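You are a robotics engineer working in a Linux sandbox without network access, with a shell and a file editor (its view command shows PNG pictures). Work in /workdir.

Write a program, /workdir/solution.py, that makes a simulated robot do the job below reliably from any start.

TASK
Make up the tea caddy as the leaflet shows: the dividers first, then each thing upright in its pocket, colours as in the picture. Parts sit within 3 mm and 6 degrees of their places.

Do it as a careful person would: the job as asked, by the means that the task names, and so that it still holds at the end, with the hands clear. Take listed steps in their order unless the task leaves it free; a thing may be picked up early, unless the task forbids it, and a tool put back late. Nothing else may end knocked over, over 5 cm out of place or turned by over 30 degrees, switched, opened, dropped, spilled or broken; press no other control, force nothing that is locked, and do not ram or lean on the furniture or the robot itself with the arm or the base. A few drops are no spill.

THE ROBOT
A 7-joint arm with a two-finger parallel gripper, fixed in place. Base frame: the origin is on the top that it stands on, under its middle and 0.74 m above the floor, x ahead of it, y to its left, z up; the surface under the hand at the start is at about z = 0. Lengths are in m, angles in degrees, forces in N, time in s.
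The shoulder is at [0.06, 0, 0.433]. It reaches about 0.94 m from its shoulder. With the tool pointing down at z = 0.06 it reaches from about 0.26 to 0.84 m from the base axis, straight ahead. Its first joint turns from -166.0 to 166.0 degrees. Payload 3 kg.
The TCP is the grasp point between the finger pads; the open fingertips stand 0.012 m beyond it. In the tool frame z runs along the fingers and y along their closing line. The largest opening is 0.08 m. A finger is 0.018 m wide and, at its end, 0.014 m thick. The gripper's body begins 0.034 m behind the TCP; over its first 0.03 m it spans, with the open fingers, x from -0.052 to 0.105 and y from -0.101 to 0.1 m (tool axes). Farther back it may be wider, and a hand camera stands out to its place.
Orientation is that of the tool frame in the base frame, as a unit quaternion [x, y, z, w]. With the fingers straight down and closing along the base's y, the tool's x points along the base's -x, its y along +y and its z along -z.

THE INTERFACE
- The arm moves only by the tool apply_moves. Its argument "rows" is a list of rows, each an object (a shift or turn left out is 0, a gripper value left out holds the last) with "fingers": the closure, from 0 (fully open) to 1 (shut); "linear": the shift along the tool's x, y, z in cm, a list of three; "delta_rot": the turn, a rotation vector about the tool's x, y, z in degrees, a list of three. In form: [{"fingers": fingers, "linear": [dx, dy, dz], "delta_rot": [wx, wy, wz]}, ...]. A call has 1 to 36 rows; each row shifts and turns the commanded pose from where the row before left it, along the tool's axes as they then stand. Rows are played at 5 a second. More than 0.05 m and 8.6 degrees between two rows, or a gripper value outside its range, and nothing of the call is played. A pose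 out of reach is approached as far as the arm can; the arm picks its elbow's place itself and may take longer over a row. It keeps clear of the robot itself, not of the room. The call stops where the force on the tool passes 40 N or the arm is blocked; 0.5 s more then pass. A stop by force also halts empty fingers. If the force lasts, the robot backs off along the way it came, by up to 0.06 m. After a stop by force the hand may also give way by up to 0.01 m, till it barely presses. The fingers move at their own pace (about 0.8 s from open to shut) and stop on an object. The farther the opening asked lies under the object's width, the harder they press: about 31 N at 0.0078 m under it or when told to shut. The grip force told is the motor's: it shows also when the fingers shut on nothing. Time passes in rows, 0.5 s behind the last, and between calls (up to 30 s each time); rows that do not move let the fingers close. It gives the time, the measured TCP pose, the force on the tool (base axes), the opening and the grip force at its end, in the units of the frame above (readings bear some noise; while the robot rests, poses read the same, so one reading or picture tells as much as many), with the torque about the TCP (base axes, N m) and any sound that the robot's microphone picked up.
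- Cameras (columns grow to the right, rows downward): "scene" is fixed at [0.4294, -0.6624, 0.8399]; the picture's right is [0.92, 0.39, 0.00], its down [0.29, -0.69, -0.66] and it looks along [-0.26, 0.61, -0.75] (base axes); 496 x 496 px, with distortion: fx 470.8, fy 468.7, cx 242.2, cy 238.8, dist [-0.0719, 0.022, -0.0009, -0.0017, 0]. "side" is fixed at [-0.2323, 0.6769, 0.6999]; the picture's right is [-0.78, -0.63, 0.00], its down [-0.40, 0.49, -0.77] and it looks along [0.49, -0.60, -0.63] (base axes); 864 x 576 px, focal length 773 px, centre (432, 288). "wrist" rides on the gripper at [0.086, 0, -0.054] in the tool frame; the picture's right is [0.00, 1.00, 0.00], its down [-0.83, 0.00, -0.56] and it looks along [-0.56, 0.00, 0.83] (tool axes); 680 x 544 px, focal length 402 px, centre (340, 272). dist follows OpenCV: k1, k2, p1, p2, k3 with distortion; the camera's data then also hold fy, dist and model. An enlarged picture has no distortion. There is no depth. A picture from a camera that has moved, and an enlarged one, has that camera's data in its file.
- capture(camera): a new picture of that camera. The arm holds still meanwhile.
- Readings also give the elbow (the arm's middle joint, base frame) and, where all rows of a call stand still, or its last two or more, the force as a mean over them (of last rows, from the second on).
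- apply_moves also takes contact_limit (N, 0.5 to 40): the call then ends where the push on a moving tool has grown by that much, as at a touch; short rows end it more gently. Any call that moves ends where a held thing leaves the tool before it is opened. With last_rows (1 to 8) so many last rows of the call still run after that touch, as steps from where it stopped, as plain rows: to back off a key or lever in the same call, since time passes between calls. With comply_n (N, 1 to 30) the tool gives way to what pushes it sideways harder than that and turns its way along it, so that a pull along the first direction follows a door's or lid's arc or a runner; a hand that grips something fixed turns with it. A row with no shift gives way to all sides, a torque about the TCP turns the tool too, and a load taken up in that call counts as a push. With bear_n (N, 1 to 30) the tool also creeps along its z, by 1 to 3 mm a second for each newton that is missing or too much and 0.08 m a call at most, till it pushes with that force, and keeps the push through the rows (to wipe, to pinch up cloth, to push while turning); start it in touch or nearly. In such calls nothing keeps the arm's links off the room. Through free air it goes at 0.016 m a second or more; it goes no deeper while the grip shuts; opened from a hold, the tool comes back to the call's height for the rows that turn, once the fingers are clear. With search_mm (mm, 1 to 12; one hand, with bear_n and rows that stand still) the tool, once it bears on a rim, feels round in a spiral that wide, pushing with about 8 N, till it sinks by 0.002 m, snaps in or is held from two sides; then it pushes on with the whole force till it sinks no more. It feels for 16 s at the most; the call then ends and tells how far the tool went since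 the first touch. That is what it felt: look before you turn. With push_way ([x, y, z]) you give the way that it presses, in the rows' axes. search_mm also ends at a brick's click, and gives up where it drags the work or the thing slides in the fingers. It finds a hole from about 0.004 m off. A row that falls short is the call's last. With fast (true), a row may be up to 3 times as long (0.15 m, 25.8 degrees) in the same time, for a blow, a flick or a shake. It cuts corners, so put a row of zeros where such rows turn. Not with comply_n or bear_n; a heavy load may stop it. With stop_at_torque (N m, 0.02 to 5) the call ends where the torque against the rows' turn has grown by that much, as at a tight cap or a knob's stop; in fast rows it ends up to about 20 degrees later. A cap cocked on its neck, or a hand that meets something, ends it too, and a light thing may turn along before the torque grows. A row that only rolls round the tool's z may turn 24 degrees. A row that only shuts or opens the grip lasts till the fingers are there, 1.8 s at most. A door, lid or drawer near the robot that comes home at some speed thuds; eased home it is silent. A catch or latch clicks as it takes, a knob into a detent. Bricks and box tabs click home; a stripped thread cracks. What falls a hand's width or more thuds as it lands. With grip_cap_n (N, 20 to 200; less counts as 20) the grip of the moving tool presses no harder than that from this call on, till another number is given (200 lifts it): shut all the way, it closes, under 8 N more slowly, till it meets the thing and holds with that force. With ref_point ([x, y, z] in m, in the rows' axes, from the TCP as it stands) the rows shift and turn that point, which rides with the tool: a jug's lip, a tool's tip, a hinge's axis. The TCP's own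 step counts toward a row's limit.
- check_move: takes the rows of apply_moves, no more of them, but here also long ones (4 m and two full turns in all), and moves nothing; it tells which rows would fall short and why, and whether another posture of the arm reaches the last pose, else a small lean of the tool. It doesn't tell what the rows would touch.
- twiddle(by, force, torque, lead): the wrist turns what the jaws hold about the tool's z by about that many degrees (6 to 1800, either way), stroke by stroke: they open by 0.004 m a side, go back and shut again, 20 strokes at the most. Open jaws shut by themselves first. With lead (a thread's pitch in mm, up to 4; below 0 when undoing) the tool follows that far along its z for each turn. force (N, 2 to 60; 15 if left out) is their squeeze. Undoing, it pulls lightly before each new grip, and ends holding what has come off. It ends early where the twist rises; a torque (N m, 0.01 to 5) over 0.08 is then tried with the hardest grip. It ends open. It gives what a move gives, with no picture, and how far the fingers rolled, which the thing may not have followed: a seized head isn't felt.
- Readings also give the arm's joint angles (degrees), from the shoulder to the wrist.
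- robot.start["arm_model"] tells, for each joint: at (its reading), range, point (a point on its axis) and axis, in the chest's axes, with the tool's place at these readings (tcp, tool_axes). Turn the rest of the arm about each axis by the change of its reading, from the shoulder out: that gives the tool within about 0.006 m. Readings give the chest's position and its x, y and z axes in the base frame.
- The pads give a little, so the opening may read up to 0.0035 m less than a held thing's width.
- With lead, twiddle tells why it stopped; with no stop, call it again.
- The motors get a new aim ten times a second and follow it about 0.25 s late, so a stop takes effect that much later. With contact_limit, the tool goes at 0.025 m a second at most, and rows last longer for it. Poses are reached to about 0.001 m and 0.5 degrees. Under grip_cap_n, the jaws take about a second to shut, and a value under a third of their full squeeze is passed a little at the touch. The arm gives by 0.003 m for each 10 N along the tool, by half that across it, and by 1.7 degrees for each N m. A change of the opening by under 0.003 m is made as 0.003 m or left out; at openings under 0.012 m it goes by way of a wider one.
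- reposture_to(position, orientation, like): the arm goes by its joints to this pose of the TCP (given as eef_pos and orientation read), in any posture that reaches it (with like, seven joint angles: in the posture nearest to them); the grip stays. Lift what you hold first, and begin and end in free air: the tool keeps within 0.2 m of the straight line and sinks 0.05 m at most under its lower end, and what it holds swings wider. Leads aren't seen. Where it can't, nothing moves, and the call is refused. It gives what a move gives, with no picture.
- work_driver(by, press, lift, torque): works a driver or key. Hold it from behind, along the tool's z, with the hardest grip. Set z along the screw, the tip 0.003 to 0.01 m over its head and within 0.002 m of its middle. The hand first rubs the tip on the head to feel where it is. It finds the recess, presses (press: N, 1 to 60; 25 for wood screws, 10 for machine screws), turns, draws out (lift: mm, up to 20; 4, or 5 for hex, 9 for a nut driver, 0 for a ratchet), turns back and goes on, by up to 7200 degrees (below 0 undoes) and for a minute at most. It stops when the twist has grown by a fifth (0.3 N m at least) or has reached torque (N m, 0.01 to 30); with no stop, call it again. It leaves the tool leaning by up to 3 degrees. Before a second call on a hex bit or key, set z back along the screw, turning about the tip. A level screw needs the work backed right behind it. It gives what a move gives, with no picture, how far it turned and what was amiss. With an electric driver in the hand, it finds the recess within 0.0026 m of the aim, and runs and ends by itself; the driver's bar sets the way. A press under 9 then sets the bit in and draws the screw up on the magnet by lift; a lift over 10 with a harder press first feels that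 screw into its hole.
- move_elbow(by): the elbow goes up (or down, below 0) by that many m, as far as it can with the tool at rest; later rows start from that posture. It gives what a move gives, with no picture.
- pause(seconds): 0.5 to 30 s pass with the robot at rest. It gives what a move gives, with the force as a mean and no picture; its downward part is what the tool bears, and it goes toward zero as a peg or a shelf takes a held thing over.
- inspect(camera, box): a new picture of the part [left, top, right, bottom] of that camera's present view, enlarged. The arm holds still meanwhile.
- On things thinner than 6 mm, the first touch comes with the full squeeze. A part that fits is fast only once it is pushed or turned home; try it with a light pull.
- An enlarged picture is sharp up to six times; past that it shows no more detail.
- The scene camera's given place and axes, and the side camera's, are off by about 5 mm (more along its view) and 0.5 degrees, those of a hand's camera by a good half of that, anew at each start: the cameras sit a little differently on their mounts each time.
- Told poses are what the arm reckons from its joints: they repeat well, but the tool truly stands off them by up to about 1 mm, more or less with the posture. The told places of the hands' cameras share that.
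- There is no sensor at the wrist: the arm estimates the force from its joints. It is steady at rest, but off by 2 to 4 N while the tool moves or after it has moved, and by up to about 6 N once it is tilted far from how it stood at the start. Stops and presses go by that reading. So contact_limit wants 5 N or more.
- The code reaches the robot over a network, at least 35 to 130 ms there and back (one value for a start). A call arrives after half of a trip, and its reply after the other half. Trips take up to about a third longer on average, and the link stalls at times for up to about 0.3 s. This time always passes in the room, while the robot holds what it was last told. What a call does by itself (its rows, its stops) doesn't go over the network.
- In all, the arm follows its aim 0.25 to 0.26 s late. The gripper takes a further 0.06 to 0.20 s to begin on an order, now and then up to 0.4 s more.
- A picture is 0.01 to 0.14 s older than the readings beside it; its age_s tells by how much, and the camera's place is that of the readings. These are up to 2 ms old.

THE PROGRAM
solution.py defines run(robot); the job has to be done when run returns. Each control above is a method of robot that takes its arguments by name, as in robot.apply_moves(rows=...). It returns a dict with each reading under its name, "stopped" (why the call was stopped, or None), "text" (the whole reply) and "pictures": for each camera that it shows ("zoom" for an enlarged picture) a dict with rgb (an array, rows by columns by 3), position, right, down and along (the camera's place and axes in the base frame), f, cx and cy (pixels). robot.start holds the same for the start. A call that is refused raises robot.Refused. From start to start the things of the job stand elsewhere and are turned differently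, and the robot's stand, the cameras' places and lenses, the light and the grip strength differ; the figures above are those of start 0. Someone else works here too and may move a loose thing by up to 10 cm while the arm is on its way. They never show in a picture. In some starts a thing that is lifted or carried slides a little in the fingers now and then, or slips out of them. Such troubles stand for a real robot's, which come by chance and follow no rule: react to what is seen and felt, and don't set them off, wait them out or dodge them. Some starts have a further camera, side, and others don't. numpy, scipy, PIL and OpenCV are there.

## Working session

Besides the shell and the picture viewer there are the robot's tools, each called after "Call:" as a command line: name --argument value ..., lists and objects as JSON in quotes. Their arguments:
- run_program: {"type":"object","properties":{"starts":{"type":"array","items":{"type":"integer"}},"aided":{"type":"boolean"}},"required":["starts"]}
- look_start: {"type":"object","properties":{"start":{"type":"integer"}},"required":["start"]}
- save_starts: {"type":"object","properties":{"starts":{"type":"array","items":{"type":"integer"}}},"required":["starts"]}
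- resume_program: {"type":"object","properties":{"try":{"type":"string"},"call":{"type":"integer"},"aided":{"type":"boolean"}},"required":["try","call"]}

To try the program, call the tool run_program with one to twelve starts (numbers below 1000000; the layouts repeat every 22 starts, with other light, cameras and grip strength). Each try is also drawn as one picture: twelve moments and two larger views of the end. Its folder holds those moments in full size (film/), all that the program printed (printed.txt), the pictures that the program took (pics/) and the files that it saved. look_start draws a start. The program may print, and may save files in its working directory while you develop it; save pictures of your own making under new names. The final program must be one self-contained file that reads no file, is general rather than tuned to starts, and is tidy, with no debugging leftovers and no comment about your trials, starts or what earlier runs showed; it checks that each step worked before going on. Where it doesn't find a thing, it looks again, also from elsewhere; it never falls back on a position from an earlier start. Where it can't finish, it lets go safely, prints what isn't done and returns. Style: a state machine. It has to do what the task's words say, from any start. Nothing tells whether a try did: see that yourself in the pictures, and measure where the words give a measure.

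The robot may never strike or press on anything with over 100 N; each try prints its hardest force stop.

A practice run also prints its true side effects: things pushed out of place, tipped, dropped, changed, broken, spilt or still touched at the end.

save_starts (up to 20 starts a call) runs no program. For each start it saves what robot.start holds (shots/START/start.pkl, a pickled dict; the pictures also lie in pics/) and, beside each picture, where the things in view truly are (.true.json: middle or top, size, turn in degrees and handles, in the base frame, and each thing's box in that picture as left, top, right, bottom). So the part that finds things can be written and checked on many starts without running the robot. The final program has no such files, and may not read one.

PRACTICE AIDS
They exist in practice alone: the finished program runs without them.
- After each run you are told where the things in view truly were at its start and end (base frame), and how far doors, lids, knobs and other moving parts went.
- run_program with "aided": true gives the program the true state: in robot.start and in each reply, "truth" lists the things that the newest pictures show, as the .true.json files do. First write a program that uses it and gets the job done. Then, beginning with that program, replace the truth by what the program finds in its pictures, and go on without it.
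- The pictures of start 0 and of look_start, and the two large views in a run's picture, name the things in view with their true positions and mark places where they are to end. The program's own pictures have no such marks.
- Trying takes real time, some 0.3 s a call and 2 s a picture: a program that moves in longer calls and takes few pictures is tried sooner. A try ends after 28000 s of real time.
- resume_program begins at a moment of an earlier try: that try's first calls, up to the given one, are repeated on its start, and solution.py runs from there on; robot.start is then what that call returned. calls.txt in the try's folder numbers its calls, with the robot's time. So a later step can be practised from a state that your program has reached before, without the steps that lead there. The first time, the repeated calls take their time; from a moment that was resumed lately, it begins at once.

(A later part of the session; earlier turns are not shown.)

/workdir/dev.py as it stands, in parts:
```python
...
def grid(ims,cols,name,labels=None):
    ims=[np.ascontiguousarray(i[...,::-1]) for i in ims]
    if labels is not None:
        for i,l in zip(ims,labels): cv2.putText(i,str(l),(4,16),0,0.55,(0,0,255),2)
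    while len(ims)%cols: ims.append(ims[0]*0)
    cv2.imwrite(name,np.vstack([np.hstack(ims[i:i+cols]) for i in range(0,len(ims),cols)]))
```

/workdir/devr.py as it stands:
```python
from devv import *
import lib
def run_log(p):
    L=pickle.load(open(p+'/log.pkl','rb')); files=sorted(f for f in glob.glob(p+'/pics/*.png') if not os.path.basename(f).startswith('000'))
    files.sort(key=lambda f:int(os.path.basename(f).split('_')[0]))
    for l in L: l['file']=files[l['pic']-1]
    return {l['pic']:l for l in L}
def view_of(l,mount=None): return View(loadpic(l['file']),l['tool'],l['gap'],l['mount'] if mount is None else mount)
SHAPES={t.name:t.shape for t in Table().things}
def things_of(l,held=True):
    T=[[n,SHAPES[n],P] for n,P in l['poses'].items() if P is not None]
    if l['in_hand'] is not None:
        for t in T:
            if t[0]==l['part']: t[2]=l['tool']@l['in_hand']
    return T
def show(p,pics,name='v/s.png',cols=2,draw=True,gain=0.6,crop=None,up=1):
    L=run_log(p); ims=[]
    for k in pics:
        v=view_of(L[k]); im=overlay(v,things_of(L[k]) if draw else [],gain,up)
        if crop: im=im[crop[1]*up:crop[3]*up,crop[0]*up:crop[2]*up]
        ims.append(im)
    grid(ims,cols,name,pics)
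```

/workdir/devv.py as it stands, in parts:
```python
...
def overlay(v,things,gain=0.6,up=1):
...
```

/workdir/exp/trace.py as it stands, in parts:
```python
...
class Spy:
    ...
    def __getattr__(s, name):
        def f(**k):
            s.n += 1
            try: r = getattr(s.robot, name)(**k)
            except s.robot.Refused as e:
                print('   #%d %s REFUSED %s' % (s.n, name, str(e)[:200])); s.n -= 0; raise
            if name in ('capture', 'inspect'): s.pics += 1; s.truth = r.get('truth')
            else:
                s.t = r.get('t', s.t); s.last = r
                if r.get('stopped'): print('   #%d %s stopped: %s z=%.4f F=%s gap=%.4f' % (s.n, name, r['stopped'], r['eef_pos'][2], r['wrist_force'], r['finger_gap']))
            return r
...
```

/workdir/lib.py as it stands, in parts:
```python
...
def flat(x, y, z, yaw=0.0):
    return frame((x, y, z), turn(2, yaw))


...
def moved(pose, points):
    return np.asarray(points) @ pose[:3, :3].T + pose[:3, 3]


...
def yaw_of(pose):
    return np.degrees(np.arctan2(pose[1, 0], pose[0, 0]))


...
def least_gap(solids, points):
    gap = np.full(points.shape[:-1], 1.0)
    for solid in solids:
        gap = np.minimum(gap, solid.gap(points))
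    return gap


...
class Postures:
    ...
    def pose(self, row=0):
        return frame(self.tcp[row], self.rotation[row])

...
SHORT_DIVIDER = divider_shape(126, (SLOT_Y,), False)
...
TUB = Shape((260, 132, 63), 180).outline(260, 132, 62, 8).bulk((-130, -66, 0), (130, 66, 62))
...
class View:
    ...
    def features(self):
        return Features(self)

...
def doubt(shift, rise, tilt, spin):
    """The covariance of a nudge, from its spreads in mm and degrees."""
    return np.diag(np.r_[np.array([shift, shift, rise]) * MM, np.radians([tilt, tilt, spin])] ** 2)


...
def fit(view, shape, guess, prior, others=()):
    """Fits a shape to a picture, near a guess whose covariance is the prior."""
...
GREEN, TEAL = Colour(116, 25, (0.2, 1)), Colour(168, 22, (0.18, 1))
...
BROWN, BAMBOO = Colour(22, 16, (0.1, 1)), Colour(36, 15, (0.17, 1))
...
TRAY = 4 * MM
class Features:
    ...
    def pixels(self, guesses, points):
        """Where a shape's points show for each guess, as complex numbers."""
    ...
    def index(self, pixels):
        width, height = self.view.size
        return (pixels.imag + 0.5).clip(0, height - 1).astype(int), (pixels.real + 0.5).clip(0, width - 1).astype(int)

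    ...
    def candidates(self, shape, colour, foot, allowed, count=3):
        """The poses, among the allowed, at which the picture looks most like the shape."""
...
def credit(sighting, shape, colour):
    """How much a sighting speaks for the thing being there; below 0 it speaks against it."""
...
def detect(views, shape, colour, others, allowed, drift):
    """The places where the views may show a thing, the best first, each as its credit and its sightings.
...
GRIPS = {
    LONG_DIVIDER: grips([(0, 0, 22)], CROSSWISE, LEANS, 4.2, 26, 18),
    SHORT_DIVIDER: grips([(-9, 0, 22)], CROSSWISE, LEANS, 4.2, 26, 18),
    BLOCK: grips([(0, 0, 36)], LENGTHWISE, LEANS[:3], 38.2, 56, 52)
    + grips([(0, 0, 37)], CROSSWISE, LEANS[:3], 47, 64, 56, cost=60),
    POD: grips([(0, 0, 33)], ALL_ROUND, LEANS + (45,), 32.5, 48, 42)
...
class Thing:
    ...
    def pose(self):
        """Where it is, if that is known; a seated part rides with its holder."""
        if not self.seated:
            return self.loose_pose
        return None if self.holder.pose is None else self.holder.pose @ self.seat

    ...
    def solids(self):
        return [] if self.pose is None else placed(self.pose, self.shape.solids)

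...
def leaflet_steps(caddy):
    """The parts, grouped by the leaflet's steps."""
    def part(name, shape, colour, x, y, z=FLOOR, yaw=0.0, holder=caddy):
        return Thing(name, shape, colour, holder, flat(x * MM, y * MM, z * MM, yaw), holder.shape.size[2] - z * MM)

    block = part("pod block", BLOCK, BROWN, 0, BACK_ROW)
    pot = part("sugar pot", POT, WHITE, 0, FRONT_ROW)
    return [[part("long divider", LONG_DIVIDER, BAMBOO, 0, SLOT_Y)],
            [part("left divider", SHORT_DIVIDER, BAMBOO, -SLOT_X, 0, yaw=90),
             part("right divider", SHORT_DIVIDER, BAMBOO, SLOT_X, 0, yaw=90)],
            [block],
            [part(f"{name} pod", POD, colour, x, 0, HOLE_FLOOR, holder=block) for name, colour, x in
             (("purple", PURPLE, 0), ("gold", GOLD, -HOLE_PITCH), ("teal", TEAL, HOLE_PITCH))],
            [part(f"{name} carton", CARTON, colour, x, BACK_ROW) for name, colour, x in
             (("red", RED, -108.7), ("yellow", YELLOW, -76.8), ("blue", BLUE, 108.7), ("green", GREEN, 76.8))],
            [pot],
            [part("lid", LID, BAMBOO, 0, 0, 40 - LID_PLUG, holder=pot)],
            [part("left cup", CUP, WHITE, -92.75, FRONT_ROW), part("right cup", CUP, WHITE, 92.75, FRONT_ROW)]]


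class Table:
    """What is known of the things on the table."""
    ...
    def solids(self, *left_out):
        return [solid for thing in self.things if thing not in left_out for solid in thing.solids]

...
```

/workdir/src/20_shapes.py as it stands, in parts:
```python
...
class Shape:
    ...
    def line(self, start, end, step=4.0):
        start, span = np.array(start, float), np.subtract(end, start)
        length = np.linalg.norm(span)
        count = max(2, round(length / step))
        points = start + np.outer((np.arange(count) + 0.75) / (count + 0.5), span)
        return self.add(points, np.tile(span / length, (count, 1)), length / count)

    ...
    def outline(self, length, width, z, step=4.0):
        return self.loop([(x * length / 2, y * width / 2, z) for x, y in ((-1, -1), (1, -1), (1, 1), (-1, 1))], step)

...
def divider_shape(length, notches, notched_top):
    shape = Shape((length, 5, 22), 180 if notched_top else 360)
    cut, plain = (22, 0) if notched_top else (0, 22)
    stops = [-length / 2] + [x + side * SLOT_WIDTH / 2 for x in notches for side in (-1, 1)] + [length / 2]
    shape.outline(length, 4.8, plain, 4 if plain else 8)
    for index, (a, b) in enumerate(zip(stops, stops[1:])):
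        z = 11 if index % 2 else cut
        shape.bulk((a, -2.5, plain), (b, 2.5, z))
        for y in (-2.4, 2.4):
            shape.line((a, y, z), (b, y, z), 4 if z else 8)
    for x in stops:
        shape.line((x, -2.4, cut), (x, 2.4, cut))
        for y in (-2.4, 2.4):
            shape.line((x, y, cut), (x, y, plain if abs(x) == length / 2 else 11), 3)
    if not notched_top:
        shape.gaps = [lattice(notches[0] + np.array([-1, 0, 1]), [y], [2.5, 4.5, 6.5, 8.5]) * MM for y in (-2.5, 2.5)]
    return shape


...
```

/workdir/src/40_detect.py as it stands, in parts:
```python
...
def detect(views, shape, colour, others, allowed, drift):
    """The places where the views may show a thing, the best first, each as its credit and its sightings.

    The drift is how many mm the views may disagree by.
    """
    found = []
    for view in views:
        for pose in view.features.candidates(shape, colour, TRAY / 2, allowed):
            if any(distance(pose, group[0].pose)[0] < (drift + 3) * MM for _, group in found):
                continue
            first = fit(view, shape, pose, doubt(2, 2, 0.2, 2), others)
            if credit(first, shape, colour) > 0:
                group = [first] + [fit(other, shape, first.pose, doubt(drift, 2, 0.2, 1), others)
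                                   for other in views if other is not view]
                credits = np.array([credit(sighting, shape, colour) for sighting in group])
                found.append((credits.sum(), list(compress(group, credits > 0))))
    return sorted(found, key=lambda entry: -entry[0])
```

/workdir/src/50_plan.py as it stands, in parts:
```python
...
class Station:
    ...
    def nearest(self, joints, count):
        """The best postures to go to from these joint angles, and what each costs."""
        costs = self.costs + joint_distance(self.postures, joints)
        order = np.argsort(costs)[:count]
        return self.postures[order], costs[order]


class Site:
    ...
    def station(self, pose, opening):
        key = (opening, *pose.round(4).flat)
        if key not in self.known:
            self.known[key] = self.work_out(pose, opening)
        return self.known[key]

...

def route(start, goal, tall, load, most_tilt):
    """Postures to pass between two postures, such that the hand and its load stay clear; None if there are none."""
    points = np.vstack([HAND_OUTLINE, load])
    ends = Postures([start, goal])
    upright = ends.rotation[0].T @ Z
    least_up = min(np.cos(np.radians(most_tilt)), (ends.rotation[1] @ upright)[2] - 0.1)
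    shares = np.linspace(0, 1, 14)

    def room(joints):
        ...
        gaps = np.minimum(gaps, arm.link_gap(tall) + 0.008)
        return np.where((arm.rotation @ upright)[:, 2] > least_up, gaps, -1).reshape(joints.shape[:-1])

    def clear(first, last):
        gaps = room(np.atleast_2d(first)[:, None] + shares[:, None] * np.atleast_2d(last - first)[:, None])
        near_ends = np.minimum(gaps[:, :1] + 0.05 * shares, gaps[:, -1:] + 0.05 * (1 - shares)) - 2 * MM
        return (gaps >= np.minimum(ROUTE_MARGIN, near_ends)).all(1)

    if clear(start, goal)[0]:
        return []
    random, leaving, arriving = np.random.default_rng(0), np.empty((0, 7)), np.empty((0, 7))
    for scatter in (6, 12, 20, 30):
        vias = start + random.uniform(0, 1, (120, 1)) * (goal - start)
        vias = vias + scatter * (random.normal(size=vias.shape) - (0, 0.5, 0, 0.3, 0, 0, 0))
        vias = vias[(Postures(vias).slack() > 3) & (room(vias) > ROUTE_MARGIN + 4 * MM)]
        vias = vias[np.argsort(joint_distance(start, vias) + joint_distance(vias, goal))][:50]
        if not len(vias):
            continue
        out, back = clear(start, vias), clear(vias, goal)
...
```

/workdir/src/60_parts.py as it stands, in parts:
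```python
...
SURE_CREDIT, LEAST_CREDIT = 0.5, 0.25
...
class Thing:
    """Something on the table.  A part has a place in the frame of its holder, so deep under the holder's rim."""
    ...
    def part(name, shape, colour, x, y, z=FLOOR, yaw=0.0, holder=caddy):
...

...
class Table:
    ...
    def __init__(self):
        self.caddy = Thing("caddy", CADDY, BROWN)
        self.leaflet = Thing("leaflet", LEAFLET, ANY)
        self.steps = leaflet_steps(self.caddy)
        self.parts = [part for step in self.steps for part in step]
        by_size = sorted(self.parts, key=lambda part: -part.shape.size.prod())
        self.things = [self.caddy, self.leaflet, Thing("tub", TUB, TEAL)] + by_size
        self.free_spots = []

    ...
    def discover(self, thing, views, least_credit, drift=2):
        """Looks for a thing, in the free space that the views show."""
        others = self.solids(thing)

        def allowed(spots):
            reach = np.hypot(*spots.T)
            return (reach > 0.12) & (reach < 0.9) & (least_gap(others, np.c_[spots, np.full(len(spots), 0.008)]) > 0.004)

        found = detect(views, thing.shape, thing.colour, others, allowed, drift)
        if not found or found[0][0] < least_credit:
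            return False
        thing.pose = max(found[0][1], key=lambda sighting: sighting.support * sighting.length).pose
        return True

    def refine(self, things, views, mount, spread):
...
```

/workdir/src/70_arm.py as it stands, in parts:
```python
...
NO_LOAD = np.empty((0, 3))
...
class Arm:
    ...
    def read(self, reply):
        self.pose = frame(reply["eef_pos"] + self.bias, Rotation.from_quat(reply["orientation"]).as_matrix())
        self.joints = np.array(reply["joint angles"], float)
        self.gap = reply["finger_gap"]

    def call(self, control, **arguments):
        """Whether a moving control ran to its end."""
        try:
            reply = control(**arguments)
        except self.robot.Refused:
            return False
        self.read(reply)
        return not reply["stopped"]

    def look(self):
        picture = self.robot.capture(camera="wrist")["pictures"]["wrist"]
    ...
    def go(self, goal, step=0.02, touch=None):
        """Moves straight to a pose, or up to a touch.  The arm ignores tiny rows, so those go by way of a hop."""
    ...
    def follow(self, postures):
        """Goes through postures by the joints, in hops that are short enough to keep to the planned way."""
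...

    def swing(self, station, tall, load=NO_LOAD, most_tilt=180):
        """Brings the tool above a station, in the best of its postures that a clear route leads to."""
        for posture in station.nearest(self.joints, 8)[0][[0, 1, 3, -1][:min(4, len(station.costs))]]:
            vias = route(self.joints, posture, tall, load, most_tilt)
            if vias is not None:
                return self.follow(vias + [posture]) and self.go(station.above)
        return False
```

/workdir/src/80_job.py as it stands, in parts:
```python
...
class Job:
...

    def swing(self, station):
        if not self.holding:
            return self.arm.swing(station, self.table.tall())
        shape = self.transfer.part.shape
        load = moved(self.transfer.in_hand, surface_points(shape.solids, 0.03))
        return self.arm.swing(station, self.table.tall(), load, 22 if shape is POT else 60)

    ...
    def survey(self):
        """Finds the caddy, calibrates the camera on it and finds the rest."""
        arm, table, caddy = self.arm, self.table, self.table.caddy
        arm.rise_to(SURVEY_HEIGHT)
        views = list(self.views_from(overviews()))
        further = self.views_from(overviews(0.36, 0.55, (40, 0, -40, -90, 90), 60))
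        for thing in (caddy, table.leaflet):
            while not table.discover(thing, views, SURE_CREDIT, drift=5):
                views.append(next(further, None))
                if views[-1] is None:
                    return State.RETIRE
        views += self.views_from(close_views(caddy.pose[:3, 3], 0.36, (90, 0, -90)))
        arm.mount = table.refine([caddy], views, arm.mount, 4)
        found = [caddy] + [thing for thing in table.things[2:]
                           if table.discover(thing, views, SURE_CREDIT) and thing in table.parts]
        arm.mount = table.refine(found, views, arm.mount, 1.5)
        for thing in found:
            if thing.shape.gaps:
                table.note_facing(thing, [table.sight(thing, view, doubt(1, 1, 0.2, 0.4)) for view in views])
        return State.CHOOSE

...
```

View /workdir/v/s.png

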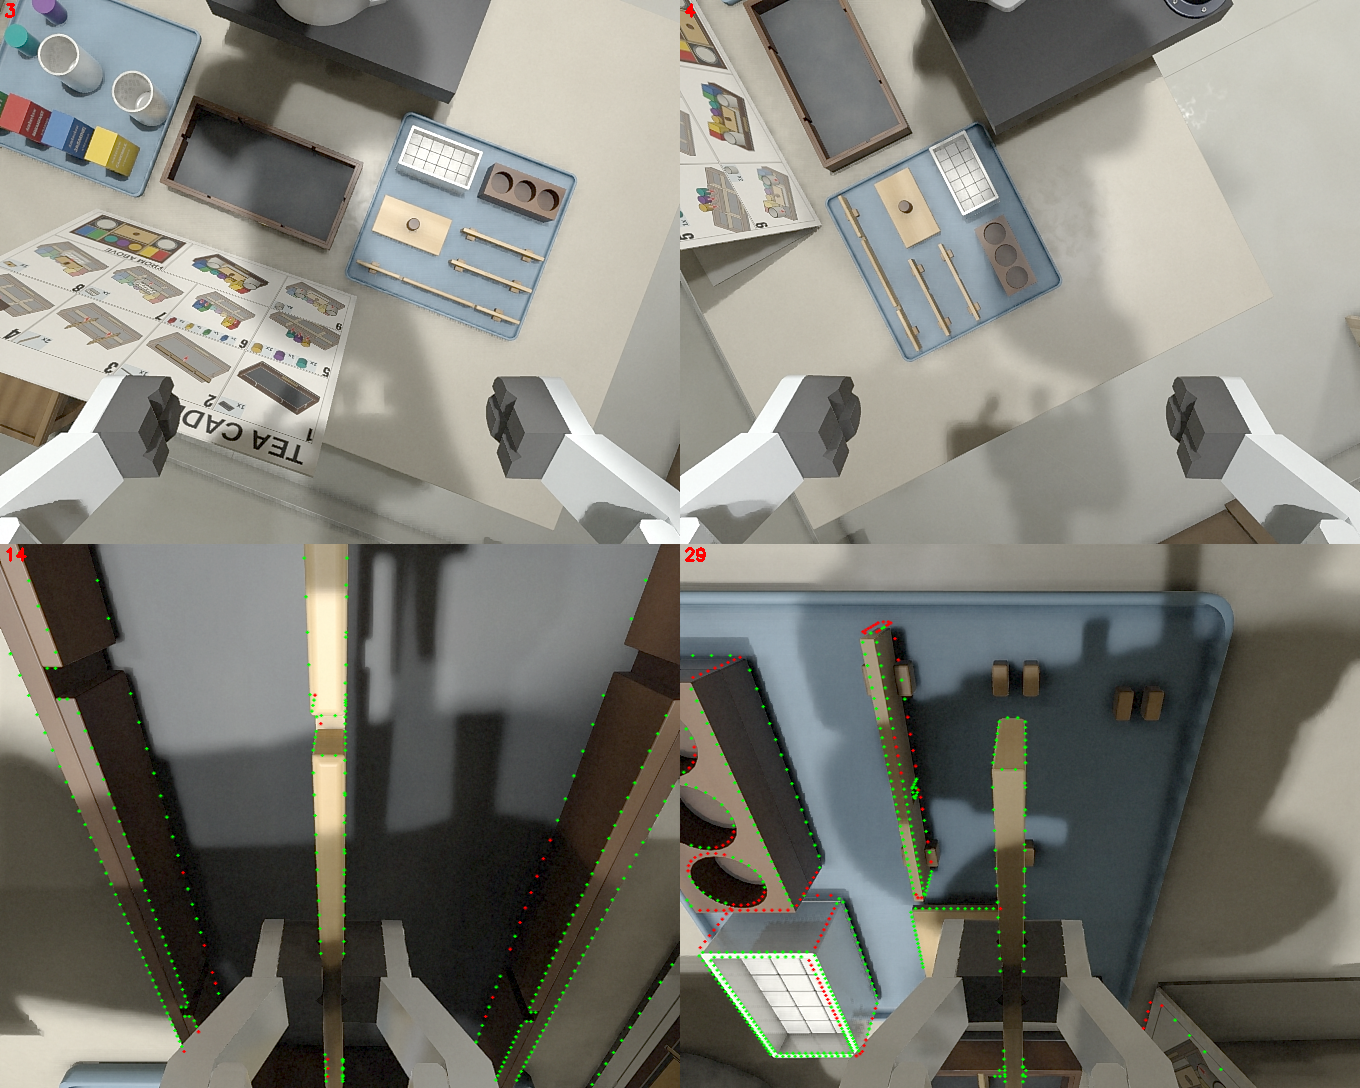

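```bash
cd /workdir && python3 - <<'EOF'
from devr import *
L=run_log('runs/012_start3'); m=L[8]['mount']
views=[view_of(L[k],m) for k in range(1,8)]
T=Table()
for t in T.things:
    if t.name not in('right divider',): t.pose=L[8]['poses'][t.name]
th=T.parts[2]; others=T.solids(th)
def allowed(spots):
    reach = np.hypot(*spots.T)
    return (reach > 0.12) & (reach < 0.9) & (least_gap(others, np.c_[spots, np.full(len(spots), 0.008)]) > 0.004)
for v in views:
    out=[]
    for P in v.features.candidates(SHORT_DIVIDER,BAMBOO,TRAY/2,allowed,6):
        f=fit(v,SHORT_DIVIDER,P,doubt(2,2,.2,2),others); out.append('(%.0f %.0f %.0f) %.2f %.2f'%(*P[:2,3]*1000,yaw_of(P),f.support,credit(f,SHORT_DIVIDER,BAMBOO)))
    f=fit(v,SHORT_DIVIDER,flat(.2905,.370,.003,-90),doubt(2,2,.2,2),others)
    px=v.features.index(v.features.pixels(np.zeros((1,3)),moved(f.pose,SHORT_DIVIDER.skin)))
    print(out,'TRUE %.2f %.2f'%(f.support,credit(f,SHORT_DIVIDER,BAMBOO)),np.median(v.features.hsv[px][0],0))
for c,g in detect(views,SHORT_DIVIDER,BAMBOO,others,allowed,2): print(c,g[0].pose[:3,3]*1000,len(g))
for c,g in detect(views,TUB,TEAL,others,allowed,2): print('tub',c,g[0].pose[:3,3]*1000,len(g))
EOF
```

```text
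['(715 -382 -0) 0.34 -0.02', '(647 -191 90) 0.27 -0.07', '(461 -545 117) 0.26 -0.09', '(581 -110 -104) 0.00 -0.00', '(673 -387 180) 0.30 -0.09', '(-54 -145 -178) 0.22 -0.13'] TRUE 0.00 -0.00 [203.53   0.25 144.73]
['(290 371 90) 0.58 0.23', '(594 265 80) 0.00 -0.00', '(721 -505 180) 0.28 -0.07', '(721 -345 -9) 0.18 -0.17', '(64 -123 -1) 0.52 0.17', '(739 -276 160) 0.55 0.20'] TRUE 0.61 0.26 [ 37.8    0.3  188.31]
['(290 371 90) 0.60 0.25', '(590 136 79) 0.00 -0.00', '(628 -5 -103) 0.00 -0.00', '(594 155 79) 0.44 0.01', '(246 -74 89) 0.42 0.07', '(620 119 78) 0.00 -0.00'] TRUE 0.61 0.26 [ 36.91   0.28 210.42]
['(290 370 -90) 0.74 0.39', '(162 112 90) 0.29 -0.06', '(392 -80 -91) 0.96 0.29', '(646 177 89) 0.21 -0.14', '(539 -35 71) 0.00 -0.00', '(291 355 90) 0.55 0.20'] TRUE 0.74 0.39 [ 36.74   0.29 171.5 ]
['(314 -139 180) 0.74 0.19', '(560 -79 72) 0.00 -0.00', '(231 -94 -87) 0.13 -0.22', '(565 -57 72) 0.00 -0.00', '(573 66 74) 0.00 -0.00', '(162 -64 90) 0.19 -0.16'] TRUE 0.48 0.02 [ 36.8    0.39 200.95]
['(550 -83 -107) 0.00 -0.00', '(559 -52 -107) 0.00 -0.00', '(349 -245 -89) 0.62 0.27', '(537 -79 -88) 0.00 -0.00', '(547 13 -32) 0.00 -0.00', '(568 -142 137) 0.00 -0.00'] TRUE 0.00 -0.00 [204.3    0.25 158.67]
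['(265 -152 0) 0.29 -0.06', '(392 -149 -1) 0.26 -0.09', '(182 -49 118) 0.18 -0.19', '(447 -187 92) 0.30 -0.05', '(215 -104 -143) 0.19 -0.16', '(557 -76 73) 0.00 -0.00'] TRUE 0.00 -0.00 [ 44.2    0.13 130.56]
1.0079229378075312 [ 314.7  -135.06    0.28] 6
0.8630456628224321 [386.87 -79.89   0.42] 6
0.7959375480930964 [290.09 371.73   2.7 ] 4
-0.15375969481218205 [ 349.31 -245.35    2.  ] 2
tub 0.20358400743731342 [ 295.38 -538.15    0.12] 2
tub -0.08931595075378185 [ 356.37 -601.54    1.49] 1
```

```bash
cd /workdir && cat dims.py | head -70; python3 - <<'EOF'
from devr import *
L=run_log('runs/012_start3')
ims=[]
for k,box in ((29,(290,150,370,270)),(14,(290,130,370,250)),(15,(290,130,370,250)),(10,(290,130,370,250))):
    l=L[k]; v=view_of(l); sh=SHAPES[l['part']]
    g=GRIPS[sh][0]; 
    P=v.tool@l['grasped']
    f=fit(v,sh,P,doubt(.8,.5,.3,.5))
    im=overlay(v,[[0,sh,f.pose]],0.7,4); ims.append(im[box[1]*4:box[3]*4,box[0]*4:box[2]*4])
grid(ims,4,'v/s.png')
EOF
```

```text
from devv import *
import lib,sys
def caddy(p):
    s=Shape((268,137,32),360).outline(p['L'],p['W'],p['top']).outline(p['Lf'],p['Wf'],p['foot'],8); s.walls((268,137),(250,119),9,32); half=p['sw']/2; a2,b2=p['Li']/2,p['Wi']/2; SX,SY=p['sx'],p['sy']
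    for side in (-1,1):
        for z,step in ((32,4.01),(p['floor'],8)):
            for a,b in ((-a2,-SX-half),(-SX+half,SX-half),(SX+half,a2)): s.line((a,side*b2,z),(b,side*b2,z),step)
            for a,b in ((-b2,SY-half),(SY+half,b2)): s.line((side*a2,a,z),(side*a2,b,z),step)
        for c in (-half,half):
            s.line((side*125,SY+c,32),(side*129,SY+c,32),1)
            for x in (-SX+c,SX+c): s.line((x,side*59.5,32),(x,side*63.5,32),1)
    return s
def div(p,top):
    length=p['L']; notches=(-p['nx'],p['nx']) if top else (p['nx'],); h=p['T']/2
    s=Shape((length,5,22),180); cut,plain=(p['H'],p['foot']) if top else (p['foot'],p['H'])
    stops=[-length/2]+[x+d for x in notches for d in (-p['nw']/2,p['nw']/2)]+[length/2]
    s.outline(length,p['T'],plain,4.01)
    for i,(a,b) in enumerate(zip(stops,stops[1:])):
        z=p['nz'] if i%2 else cut; s.bulk((a,-2.4,plain),(b,2.4,z))
        for y in (-h,h): s.line((a,y,z),(b,y,z),4.01)
    for x in stops:
        s.line((x,-h,cut),(x,h,cut),1.3)
        for y in (-h,h): s.line((x,y,cut),(x,y,plain if abs(x)==length/2 else p['nz']),2.1)
    return s
def block(p):
    s=Shape((109,48,34),180).box(p['L'],p['W'],p['foot'],p['H'],4.01).bulk((-54,-23.5,0),(54,23.5,33.5))
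    for x in (-1,0,1): s.ring(p['d'],p['H'],x*p['pitch'])
    return s
def pod(p): return Shape((34,34,32.5),0).ring(p['d'],p['H']).ring(p['df'],p['foot']).barrel(p['d1'],0,17).barrel(p['d2'],14,31).barrel(33,31,32)
def pot(p): return Shape((108,58,40),180).box(p['L'],p['W'],p['foot'],p['H'],4.01).outline(p['Li'],p['Wi'],p['Hi'],4.01).walls((107,57),(101,51),27,39.3)
def lid(p): return Shape((108,58,28),180).outline(p['L'],p['W'],p['H'],4.01).bulk((-53,-28,0),(53,28,8)).ring(p['d'],p['Hk']).barrel(p['dk'],10,26.5)
def cup(p): return Shape((56,56,62),0).ring(p['d'],p['H']).ring(p['di'],p['Hi']).ring(p['df'],p['foot']).barrel(p['db'],0,60)
def carton(p): return Shape((31,48,64),180).box(p['L'],p['W'],p['foot'],p['H'],4.01).bulk((-15,-23.5,0),(15,23.5,63.4))
M={'tea caddy':(caddy,dict(L=268,W=137,top=31.7,Lf=268,Wf=137,foot=0.3,Li=250,Wi=119,floor=9.5,sx=58.5,sy=7,sw=6.4)),
'long divider':(lambda p:div(p,True),dict(L=257,T=5,H=22,foot=0,nx=58.5,nw=6,nz=11)),
'short divider':(lambda p:div(p,False),dict(L=126,T=5,H=22,foot=0,nx=7,nw=6,nz=11)),
'pod block':(block,dict(L=109,W=48,H=34,foot=0,d=31.5,pitch=35)),
'coffee':(pod,dict(d=34,H=32.5,df=30,foot=0.5,d1=30.5,d2=30.5)),
'sugar pot':(pot,dict(L=108,W=58,H=39.7,foot=0,Li=101,Wi=51,Hi=40)),
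'sugar pot lid':(lid,dict(L=108,W=58,H=10,d=15,Hk=28,dk=18)),
'tea cup':(cup,dict(d=56,H=61,di=50,Hi=62,df=55,foot=1,db=56)),
'carton':(carton,dict(L=31,W=48,H=64,foot=0))}
def key(n): return 'coffee' if 'coffee' in n else 'carton' if 'carton' in n else n
def collect():
    D=[]
    for p in sorted(glob.glob('runs/011_*')):
        L,T=load_run(p); m,_=pickle.load(open(p+'/cal.pkl','rb')); D.append(([l for l in L if l[0]!='survey'],T,m))
    L=pickle.load(open('runs/006_start3/log.pkl','rb'))+pickle.load(open('runs/007_start3/log.pkl','rb')); T=true_things(truth(3))
    m,_,_=calib(L,T,'cam',3); D.append((L[3:],T,m))
    return D
if __name__=='__main__':
    D=collect()
    for name,(make,p) in M.items():
        p=dict(p); keys=list(p)
        for it in range(3):
            s=make(p); ds=[make({**p,k:p[k]+1e-3}) for k in keys]; nk=len(keys); N=np.eye(nk)/2**2; b=np.zeros(nk); n=0
            for L,T,m in D:
                for l in L:
                    v=mkview(l,'cam',m); eye=v.camera[:3,3]
                    for i,(nm,_,P) in enumerate(T):
                        if key(nm)!=name: continue
                        o=others_of(T,i); pr=doubt(1.5,0.8,0.15,0.7); g=fit(v,s,P,pr,o)
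                        if g.support<0.45 or g.length<0.08: continue
                        t=Trace(v,s,g.pose,o,0.003)
                        if np.median(t.scale)<1400: continue
                        pts=edges_of(s,g.pose,eye)[0]; idx=np.array([np.argmin(((pts-q)**2).sum(1)) for q in t.points])
                        A=np.stack([((edges_of(d,g.pose,eye)[0]-pts)[idx]*t.slope).sum(1)/1e-3 for d in ds],1)
                        pl,w=t.peaks(); ue=np.hypot(0.7,0.0003*t.scale); ww=w*np.exp(-.5*(pl/(1.5*ue[:,None]))**2); bi=ww.argmax(1); r=np.arange(t.count); wt=ww[r,bi]/ue**2
                        J=np.hstack([A,t.lever(g.pose[:3,3])]); H=(J.T*wt)@J; h=(J.T*wt)@pl[r,bi]; K=np.linalg.inv(pr); H[nk:,nk:]+=K; h[nk:]+=K@nudge_between(g.pose,P)
                        Hi=np.linalg.inv(H[nk:,nk:]); N+=H[:nk,:nk]-H[:nk,nk:]@Hi@H[nk:,:nk]; b+=h[:nk]-H[:nk,nk:]@Hi@h[nk:]; n+=1
```

View /workdir/v/s.png

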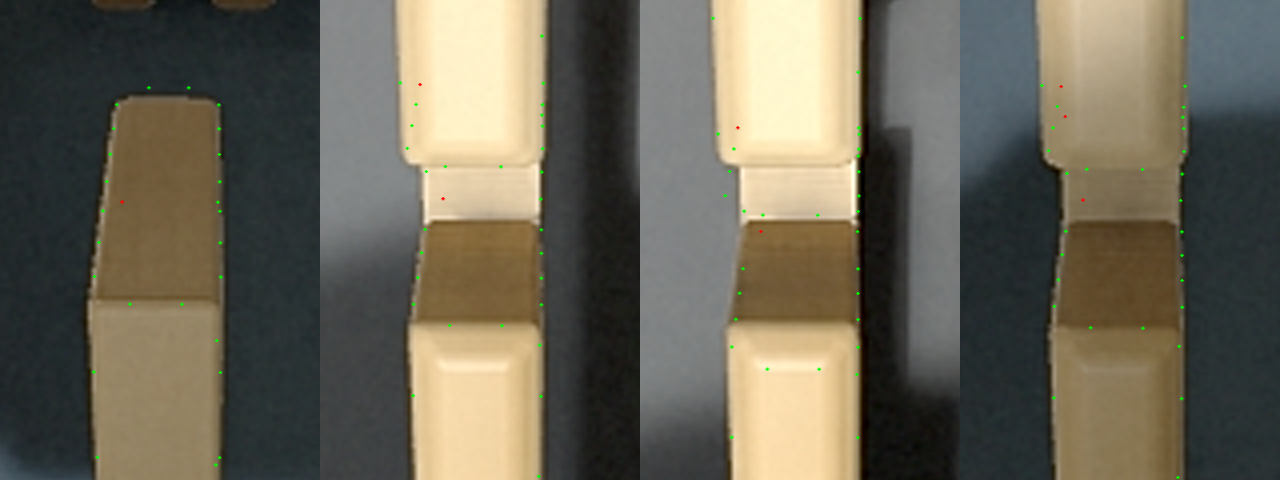

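```bash
cd /workdir && cat > sub.py <<'EOF'
def sub(path,a,b):
    s=open(path).read(); assert a in s,(path,a); assert s.count(a)==1,('many',path,a); open(path,'w').write(s.replace(a,b,1))
def between(path,a,b,new):
    s=open(path).read(); i=s.index(a); j=s.index(b,i); open(path,'w').write(s[:i]+new+s[j:])
EOF
python3 - <<'EOF'
from sub import *
sub('src/40_detect.py','if credit(first, shape, colour) > 0:','if credit(first, shape, colour) > 0 and allowed(first.pose[None, :2, 3])[0]:')
sub('src/80_job.py','''        found = [caddy] + [thing for thing in table.things[2:]
                           if table.discover(thing, views, SURE_CREDIT) and thing in table.parts]
''','''        table.discover(table.tub, views, 0.1)
        found = [caddy] + [part for part in table.by_size if table.discover(part, views, SURE_CREDIT)]
''')
sub('src/60_parts.py','''        by_size = sorted(self.parts, key=lambda part: -part.shape.size.prod())
        self.things = [self.caddy, self.leaflet, Thing("tub", TUB, TEAL)] + by_size
''','''        self.by_size = sorted(self.parts, key=lambda part: -part.shape.size.prod())
        self.things = [self.caddy, self.leaflet, self.tub] + self.parts
''')
sub('src/60_parts.py','''        self.steps = leaflet''','''        self.tub = Thing("tub", TUB, TEAL)
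        self.steps = leaflet''')
between('src/70_arm.py','    def swing(','        return False\n\n\n','''    def swing(self, station, tall, load=NO_LOAD, most_tilt=180):
        """Brings the tool above a station, in the best of its postures that a clear route leads to."""
        for attempt, rank in enumerate((0, 1, 0, 3, 0, 6)):
            posture = station.nearest(self.joints, rank + 1)[0][-1]
            vias = route(self.joints, posture, tall, load, most_tilt, attempt)
            if vias is not None and self.follow(vias + [posture]):
                return self.go(station.above)
            if self.stopped:
                break
''')
sub('src/70_arm.py','''        self.gap = reply["finger_gap"]
''','''        self.gap, self.stopped = reply["finger_gap"], bool(reply.get("stopped"))
''')
sub('src/70_arm.py','''        try:
            reply = control(**arguments)
        except self.robot.Refused:
            return False
        self.read(reply)
        return not reply["stopped"]
''','''        self.stopped = False
        try:
            self.read(control(**arguments))
        except self.robot.Refused:
            return False
        return not self.stopped
''')
sub('src/50_plan.py','def route(start, goal, tall, load, most_tilt):','def route(start, goal, tall, load, most_tilt, attempt=0):')
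sub('src/50_plan.py','''    if clear(start, goal)[0]:
        return []
    random, leaving, arriving = np.random.default_rng(0),''','''    if attempt < 2 and clear(start, goal)[0]:
        return []
    random, leaving, arriving = np.random.default_rng(attempt),''')
sub('exp/trace.py',"str(e)[:200])); s.n -= 0; raise","str(e)[:200]), np.array(s.last['joint angles']), '->', np.array(k.get('like', []))); raise")
sub('src/20_shapes.py','cut, plain = (22, 0) if notched_top else (0, 22)','cut, plain = (22, 0.7) if notched_top else (0.7, 22)')
sub('src/20_shapes.py','shape.outline(length, 4.8, plain, 4 if plain else 8)','shape.outline(length, 4.9, plain, 4)')
sub('src/20_shapes.py','''        for y in (-2.4, 2.4):
            shape.line((a, y, z), (b, y, z), 4 if z else 8)
    for x in stops:
        shape.line((x, -2.4, cut), (x, 2.4, cut))
        for y in (-2.4, 2.4):''','''        for y in (-2.45, 2.45):
            shape.line((a, y, z), (b, y, z))
    for x in stops:
        for z in (cut, plain if abs(x) == length / 2 else 11):
            shape.line((x, -1.9, z), (x, 1.9, z), 1)
        for y in (-2.45, 2.45):''')
EOF
./build.sh exp/trace.py
```

```text
(no output)
```

Call:
run_program --starts '[3,8]' --aided true

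```text
start 3: the program ran to its end; ended at 228 s after 200 calls; force stops 0; side effects: none; picture: runs/013_start3/film.png
truly, at the start (base frame, m): tea caddy middle [0.319, 0.0, 0.016], turned 89.0 degrees; long divider middle [0.39, 0.305, 0.015], turned -90.0 degrees; sugar pot lid middle [0.31, 0.235, 0.018], turned -90.0 degrees; short divider middle [0.34, 0.37, 0.015], turned -90.0 degrees; short divider middle [0.29, 0.37, 0.015], turned -90.0 degrees; purple coffee pod middle [0.202, -0.383, 0.02], turned -84.0 degrees; gold coffee pod middle [0.113, -0.329, 0.016], turned 32.0 degrees; teal coffee pod middle [0.262, -0.403, 0.02], turned -166.0 degrees; sugar pot middle [0.21, 0.235, 0.024], turned -90.0 degrees; pod block middle [0.21, 0.367, 0.021], turned -90.0 degrees; tea cup middle [0.284, -0.197, 0.035], turned -169.0 degrees; tea cup middle [0.273, -0.31, 0.035], turned -90.0 degrees; mint tea carton middle [0.37, -0.401, 0.036], turned -90.0 degrees; breakfast tea carton middle [0.37, -0.337, 0.036], turned -90.0 degrees; camomile tea carton middle [0.37, -0.209, 0.036], turned -90.0 degrees; jasmine tea carton middle [0.37, -0.273, 0.036], turned -90.0 degrees
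truly, at the end (base frame, m): tea caddy middle [0.319, 0.0, 0.016], turned 89.0 degrees; long divider middle [0.311, 0.0, 0.021], turned -91.0 degrees; sugar pot lid middle [0.31, 0.235, 0.018], turned -90.0 degrees; short divider middle [0.297, -0.058, 0.035], turned 180.0 degrees; short divider middle [0.29, 0.37, 0.015], turned -90.0 degrees; purple coffee pod middle [0.202, -0.383, 0.02], turned -84.0 degrees; gold coffee pod middle [0.113, -0.329, 0.016], turned 32.0 degrees; teal coffee pod middle [0.262, -0.403, 0.02], turned -166.0 degrees; sugar pot middle [0.21, 0.235, 0.024], turned -90.0 degrees; pod block middle [0.21, 0.367, 0.021], turned -90.0 degrees; tea cup middle [0.284, -0.197, 0.035], turned -169.0 degrees; tea cup middle [0.273, -0.31, 0.035], turned -90.0 degrees; mint tea carton middle [0.37, -0.401, 0.036], turned -90.0 degrees; breakfast tea carton middle [0.37, -0.337, 0.036], turned -90.0 degrees; camomile tea carton middle [0.37, -0.209, 0.036], turned -90.0 degrees; jasmine tea carton middle [0.37, -0.273, 0.036], turned -90.0 degrees
 much as was asked; the commanded pose now lies on the row's line, as far along as the tool got z=0.0495 F=[1.6, -1.2, 1.0] gap=0.0043
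   p75 held sup [0.73 0.72] gap 4.3 d [ 13.82   0.26  -0.43  -0.39 -18.26  -0.33] err [26.62 -1.24 -0.14] yaw 0.35 tilt 0.59/2
   p75 caddy sup [0.69] len 961 moved [ 0.01  0.17  0.11 -0.01] err [ 1.58 -0.72 -0.91] yaw 0.24 tilt 0.18/0
   inserted [ 1.71 -0.53 21.85 -0.06  0.43  0.12] F [1.6, 0.4, 0.7]
ALIGN left divider #187 t=216 cpu=24 miss 9
   p76 held sup [0.74 0.72] gap 4.3 d [ 12.53   0.24  -0.72  -0.38 -18.22  -0.25] err [24.35 -0.42  0.19] yaw 0.28 tilt 0.50/2
   p76 caddy sup [0.69] len 1099 moved [-0.13  0.    0.57 -0.01] err [ 1.47 -0.72 -0.34] yaw 0.22 tilt 0.21/0
   p77 held sup [0.7  0.71] gap 4.3 d [ 13.78   0.27  -0.42  -0.4  -18.25  -0.33] err [26.03 -1.43  0.63] yaw 0.35 tilt 0.32/2
   p77 caddy sup [0.72] len 1055 moved [-0.12 -0.19 -0.51  0.03] err [ 1.35 -0.91 -0.85] yaw 0.25 tilt 0.21/0
   p78 held sup [0.74 0.74] gap 4.3 d [ 11.51   0.27  -1.03  -0.39 -18.18  -0.27] err [23.65 -1.18  0.52] yaw -0.09 tilt 0.10/1
   p78 caddy sup [0.7] len 1077 moved [ 0.23  0.05 -0.04 -0.02] err [ 1.58 -0.86 -0.89] yaw 0.23 tilt 0.21/0
   p79 held sup [0.71 0.71] gap 4.3 d [ 13.23   0.26  -0.56  -0.4  -18.24  -0.27] err [25.53 -0.75  0.58] yaw 0.38 tilt 0.49/2
   p79 caddy sup [0.7] len 1035 moved [-0.06  0.3   0.15 -0.01] err [ 1.52 -0.55 -0.73] yaw 0.22 tilt 0.23/0
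INSERT left divider #194 t=220 cpu=25 miss 9
   #195 apply_moves stopped: stopped in row 5: the force on the tool changed by as much as was asked; the commanded pose now lies on the row's line, as far along as the tool got z=0.0497 F=[2.2, -0.8, 1.8] gap=0.0043
   p80 held sup [0.73 0.73] gap 4.3 d [ 10.77   0.25  -1.18  -0.35 -18.17  -0.34] err [23.55 -0.82 -0.09] yaw 0.41 tilt 0.46/2
   p80 caddy sup [0.7] len 949 moved [-0.03 -0.33 -0.15  0.02] err [ 1.49 -0.89 -0.89] yaw 0.25 tilt 0.24/0
left divider: it does not go in
   inserted [-2.23  1.   21.91 -0.38  0.16  0.16] F [2.1, -0.2, 0.4]
RETIRE left divider #197 t=223 cpu=25 miss 9
   #198 apply_moves stopped: stopped in row 4: the force on the tool changed by as much as was asked; the commanded pose now lies on the row's line, as far along as the tool got z=0.0492 F=[1.4, 0.8, 1.8] gap=0.0043
Not in place: left divider, right divider, pod block, purple pod, gold pod, teal pod, red carton, yellow carton, blue carton, green carton, sugar pot, lid, left cup, right cup
END calls 200 pics 80 t=228 cpu=25

start 8: the program ran to its end; ended at 1918 s after 1882 calls; force stops 0; side effects: tea pack red broken; tea pack yellow broken; tea pack green broken; tea pack blue broken; picture: runs/013_start8/film.png
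truly, at the start (base frame, m): tea caddy middle [0.298, 0.151, 0.016], turned -94.0 degrees; long divider middle [0.39, 0.455, 0.015], turned -90.0 degrees; sugar pot lid middle [0.31, 0.385, 0.018], turned -90.0 degrees; short divider middle [0.34, 0.52, 0.015], turned -90.0 degrees; short divider middle [0.29, 0.52, 0.015], turned -90.0 degrees; purple coffee pod middle [0.177, -0.171, 0.02], turned 104.0 degrees; gold coffee pod middle [0.239, -0.266, 0.02], turned 85.0 degrees; sugar pot middle [0.21, 0.385, 0.024], turned -90.0 degrees; pod block middle [0.21, 0.517, 0.021], turned -90.0 degrees; tea cup middle [0.273, -0.07, 0.035], turned -90.0 degrees; tea cup middle [0.273, -0.16, 0.035], turned -90.0 degrees; mint tea carton middle [0.29, -0.258, 0.036], turned 10.0 degrees; breakfast tea carton middle [0.358, -0.266, 0.036], turned 179.0 degrees; camomile tea carton middle [0.37, -0.059, 0.036], turned -90.0 degrees; jasmine tea carton middle [0.37, -0.123, 0.036], turned -90.0 degrees; tea caddy leaflet middle [0.55, 0.108, 0.133], turned -89.0 degrees
truly, at the end (base frame, m): tea caddy middle [0.298, 0.151, 0.016], turned -94.0 degrees; long divider middle [0.305, 0.15, 0.021], turned -94.0 degrees; sugar pot lid middle [0.304, 0.393, 0.018], turned -92.0 degrees; short divider middle [0.302, 0.209, 0.021], turned -4.0 degrees; short divider middle [0.294, 0.092, 0.021], turned -4.0 degrees; sugar pot middle [0.271, 0.155, 0.03], turned -95.0 degrees; pod block middle [0.332, 0.149, 0.027], turned -94.0 degrees; tea cup middle [0.273, -0.071, 0.035], turned -90.0 degrees; tea cup middle [0.273, -0.161, 0.035], turned -90.0 degrees; mint tea carton middle [0.291, -0.265, 0.036], turned 9.0 degrees; breakfast tea carton middle [0.358, -0.271, 0.036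], turned 180.0 degrees; camomile tea carton middle [0.381, -0.06, 0.036], turned -90.0 degrees; jasmine tea carton middle [0.382, -0.124, 0.036], turned -87.0 degrees; divider tray middle [0.28, 0.456, 0.007], turned -90.0 degrees; tea caddy leaflet middle [0.55, 0.108, 0.133], turned -89.0 degrees
5.17] err [ 5.8  -6.57  4.41] yaw -0.40 tilt 0.03/1
   inserted [-0.73  0.1   4.56  0.01 -0.03  0.2 ] F [2.4, 0.2, -2.0]
ALIGN lid #1859 t=1900 cpu=113 miss 8
   p719 held sup [0.44 0.44] gap 16.8 d [ 1.37  1.02 -0.42  3.45 -1.01 -5.19] err [ 5.12 -5.64  4.4 ] yaw -0.41 tilt 0.15/1
   p720 held sup [0.44 0.45] gap 16.8 d [ 1.33  1.01 -0.38  3.44 -1.02 -5.17] err [ 5.4  -5.94  3.87] yaw 0.13 tilt 0.20/1
   p721 held sup [0.44 0.45] gap 16.8 d [ 1.69  1.29 -0.53  3.54 -1.01 -5.13] err [ 5.33 -6.86  4.1 ] yaw -0.44 tilt 0.05/1
   p722 held sup [0.44 0.46] gap 16.8 d [ 1.2   0.93 -0.34  3.35 -1.02 -5.2 ] err [ 5.47 -5.8   3.87] yaw 0.17 tilt 0.18/1
INSERT lid #1866 t=1904 cpu=114 miss 8
   #1867 apply_moves stopped: stopped in row 4: the force on the tool changed by as much as was asked; the commanded pose now lies on the row's line, as far along as the tool got z=0.0344 F=[0.9, -1.1, 0.7] gap=0.0168
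   p723 held sup [0.45 0.45] gap 16.8 d [ 1.7   1.35 -0.49  3.5  -0.97 -5.01] err [ 4.89 -7.12  4.44] yaw -0.06 tilt 0.32/1
   inserted [ 0.4  -0.39  4.58  0.24 -0.2  -0.46] F [1.6, 0.0, -2.1]
ALIGN lid #1869 t=1906 cpu=114 miss 9
   p724 held sup [0.45 0.45] gap 16.8 d [ 1.65  1.33 -0.47  3.46 -0.98 -5.03] err [ 5.35 -6.27  3.95] yaw -0.06 tilt 0.20/1
   p725 held sup [0.46 0.46] gap 16.8 d [ 1.37  1.12 -0.34  3.36 -0.99 -5.05] err [ 5.67 -5.95  4.29] yaw -0.53 tilt 0.09/1
   p726 held sup [0.44 0.48] gap 16.8 d [ 1.43  1.18 -0.36  3.37 -0.99 -5.04] err [ 4.94 -6.25  4.05] yaw -0.53 tilt 0.08/1
   p727 held sup [0.44 0.49] gap 16.8 d [ 1.47  1.2  -0.38  3.37 -0.98 -5.02] err [ 5.21 -6.08  4.22] yaw -0.55 tilt 0.12/1
INSERT lid #1876 t=1910 cpu=114 miss 9
   #1877 apply_moves stopped: stopped in row 5: the force on the tool changed by as much as was asked; the commanded pose now lies on the row's line, as far along as the tool got z=0.0345 F=[1.7, -0.4, 1.3] gap=0.0168
   p728 held sup [0.44 0.46] gap 16.8 d [ 1.24  1.04 -0.26  3.28 -0.94 -5.  ] err [ 4.91 -6.37  4.37] yaw -0.66 tilt 0.37/1
lid: it does not go in
   inserted [ 0.32  2.37  4.51  0.29  0.22 -0.06] F [1.9, -0.3, -1.8]
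RETIRE lid #1879 t=1913 cpu=114 miss 9
   #1880 apply_moves stopped: stopped in row 4: the force on the tool changed by as much as was asked; the commanded pose now lies on the row's line, as far along as the tool got z=0.0345 F=[2.1, -0.4, 0.5] gap=0.0168
Not in place: red carton, yellow carton, blue carton, green carton, lid, left cup, right cup
END calls 1882 pics 728 t=1918 cpu=114
```

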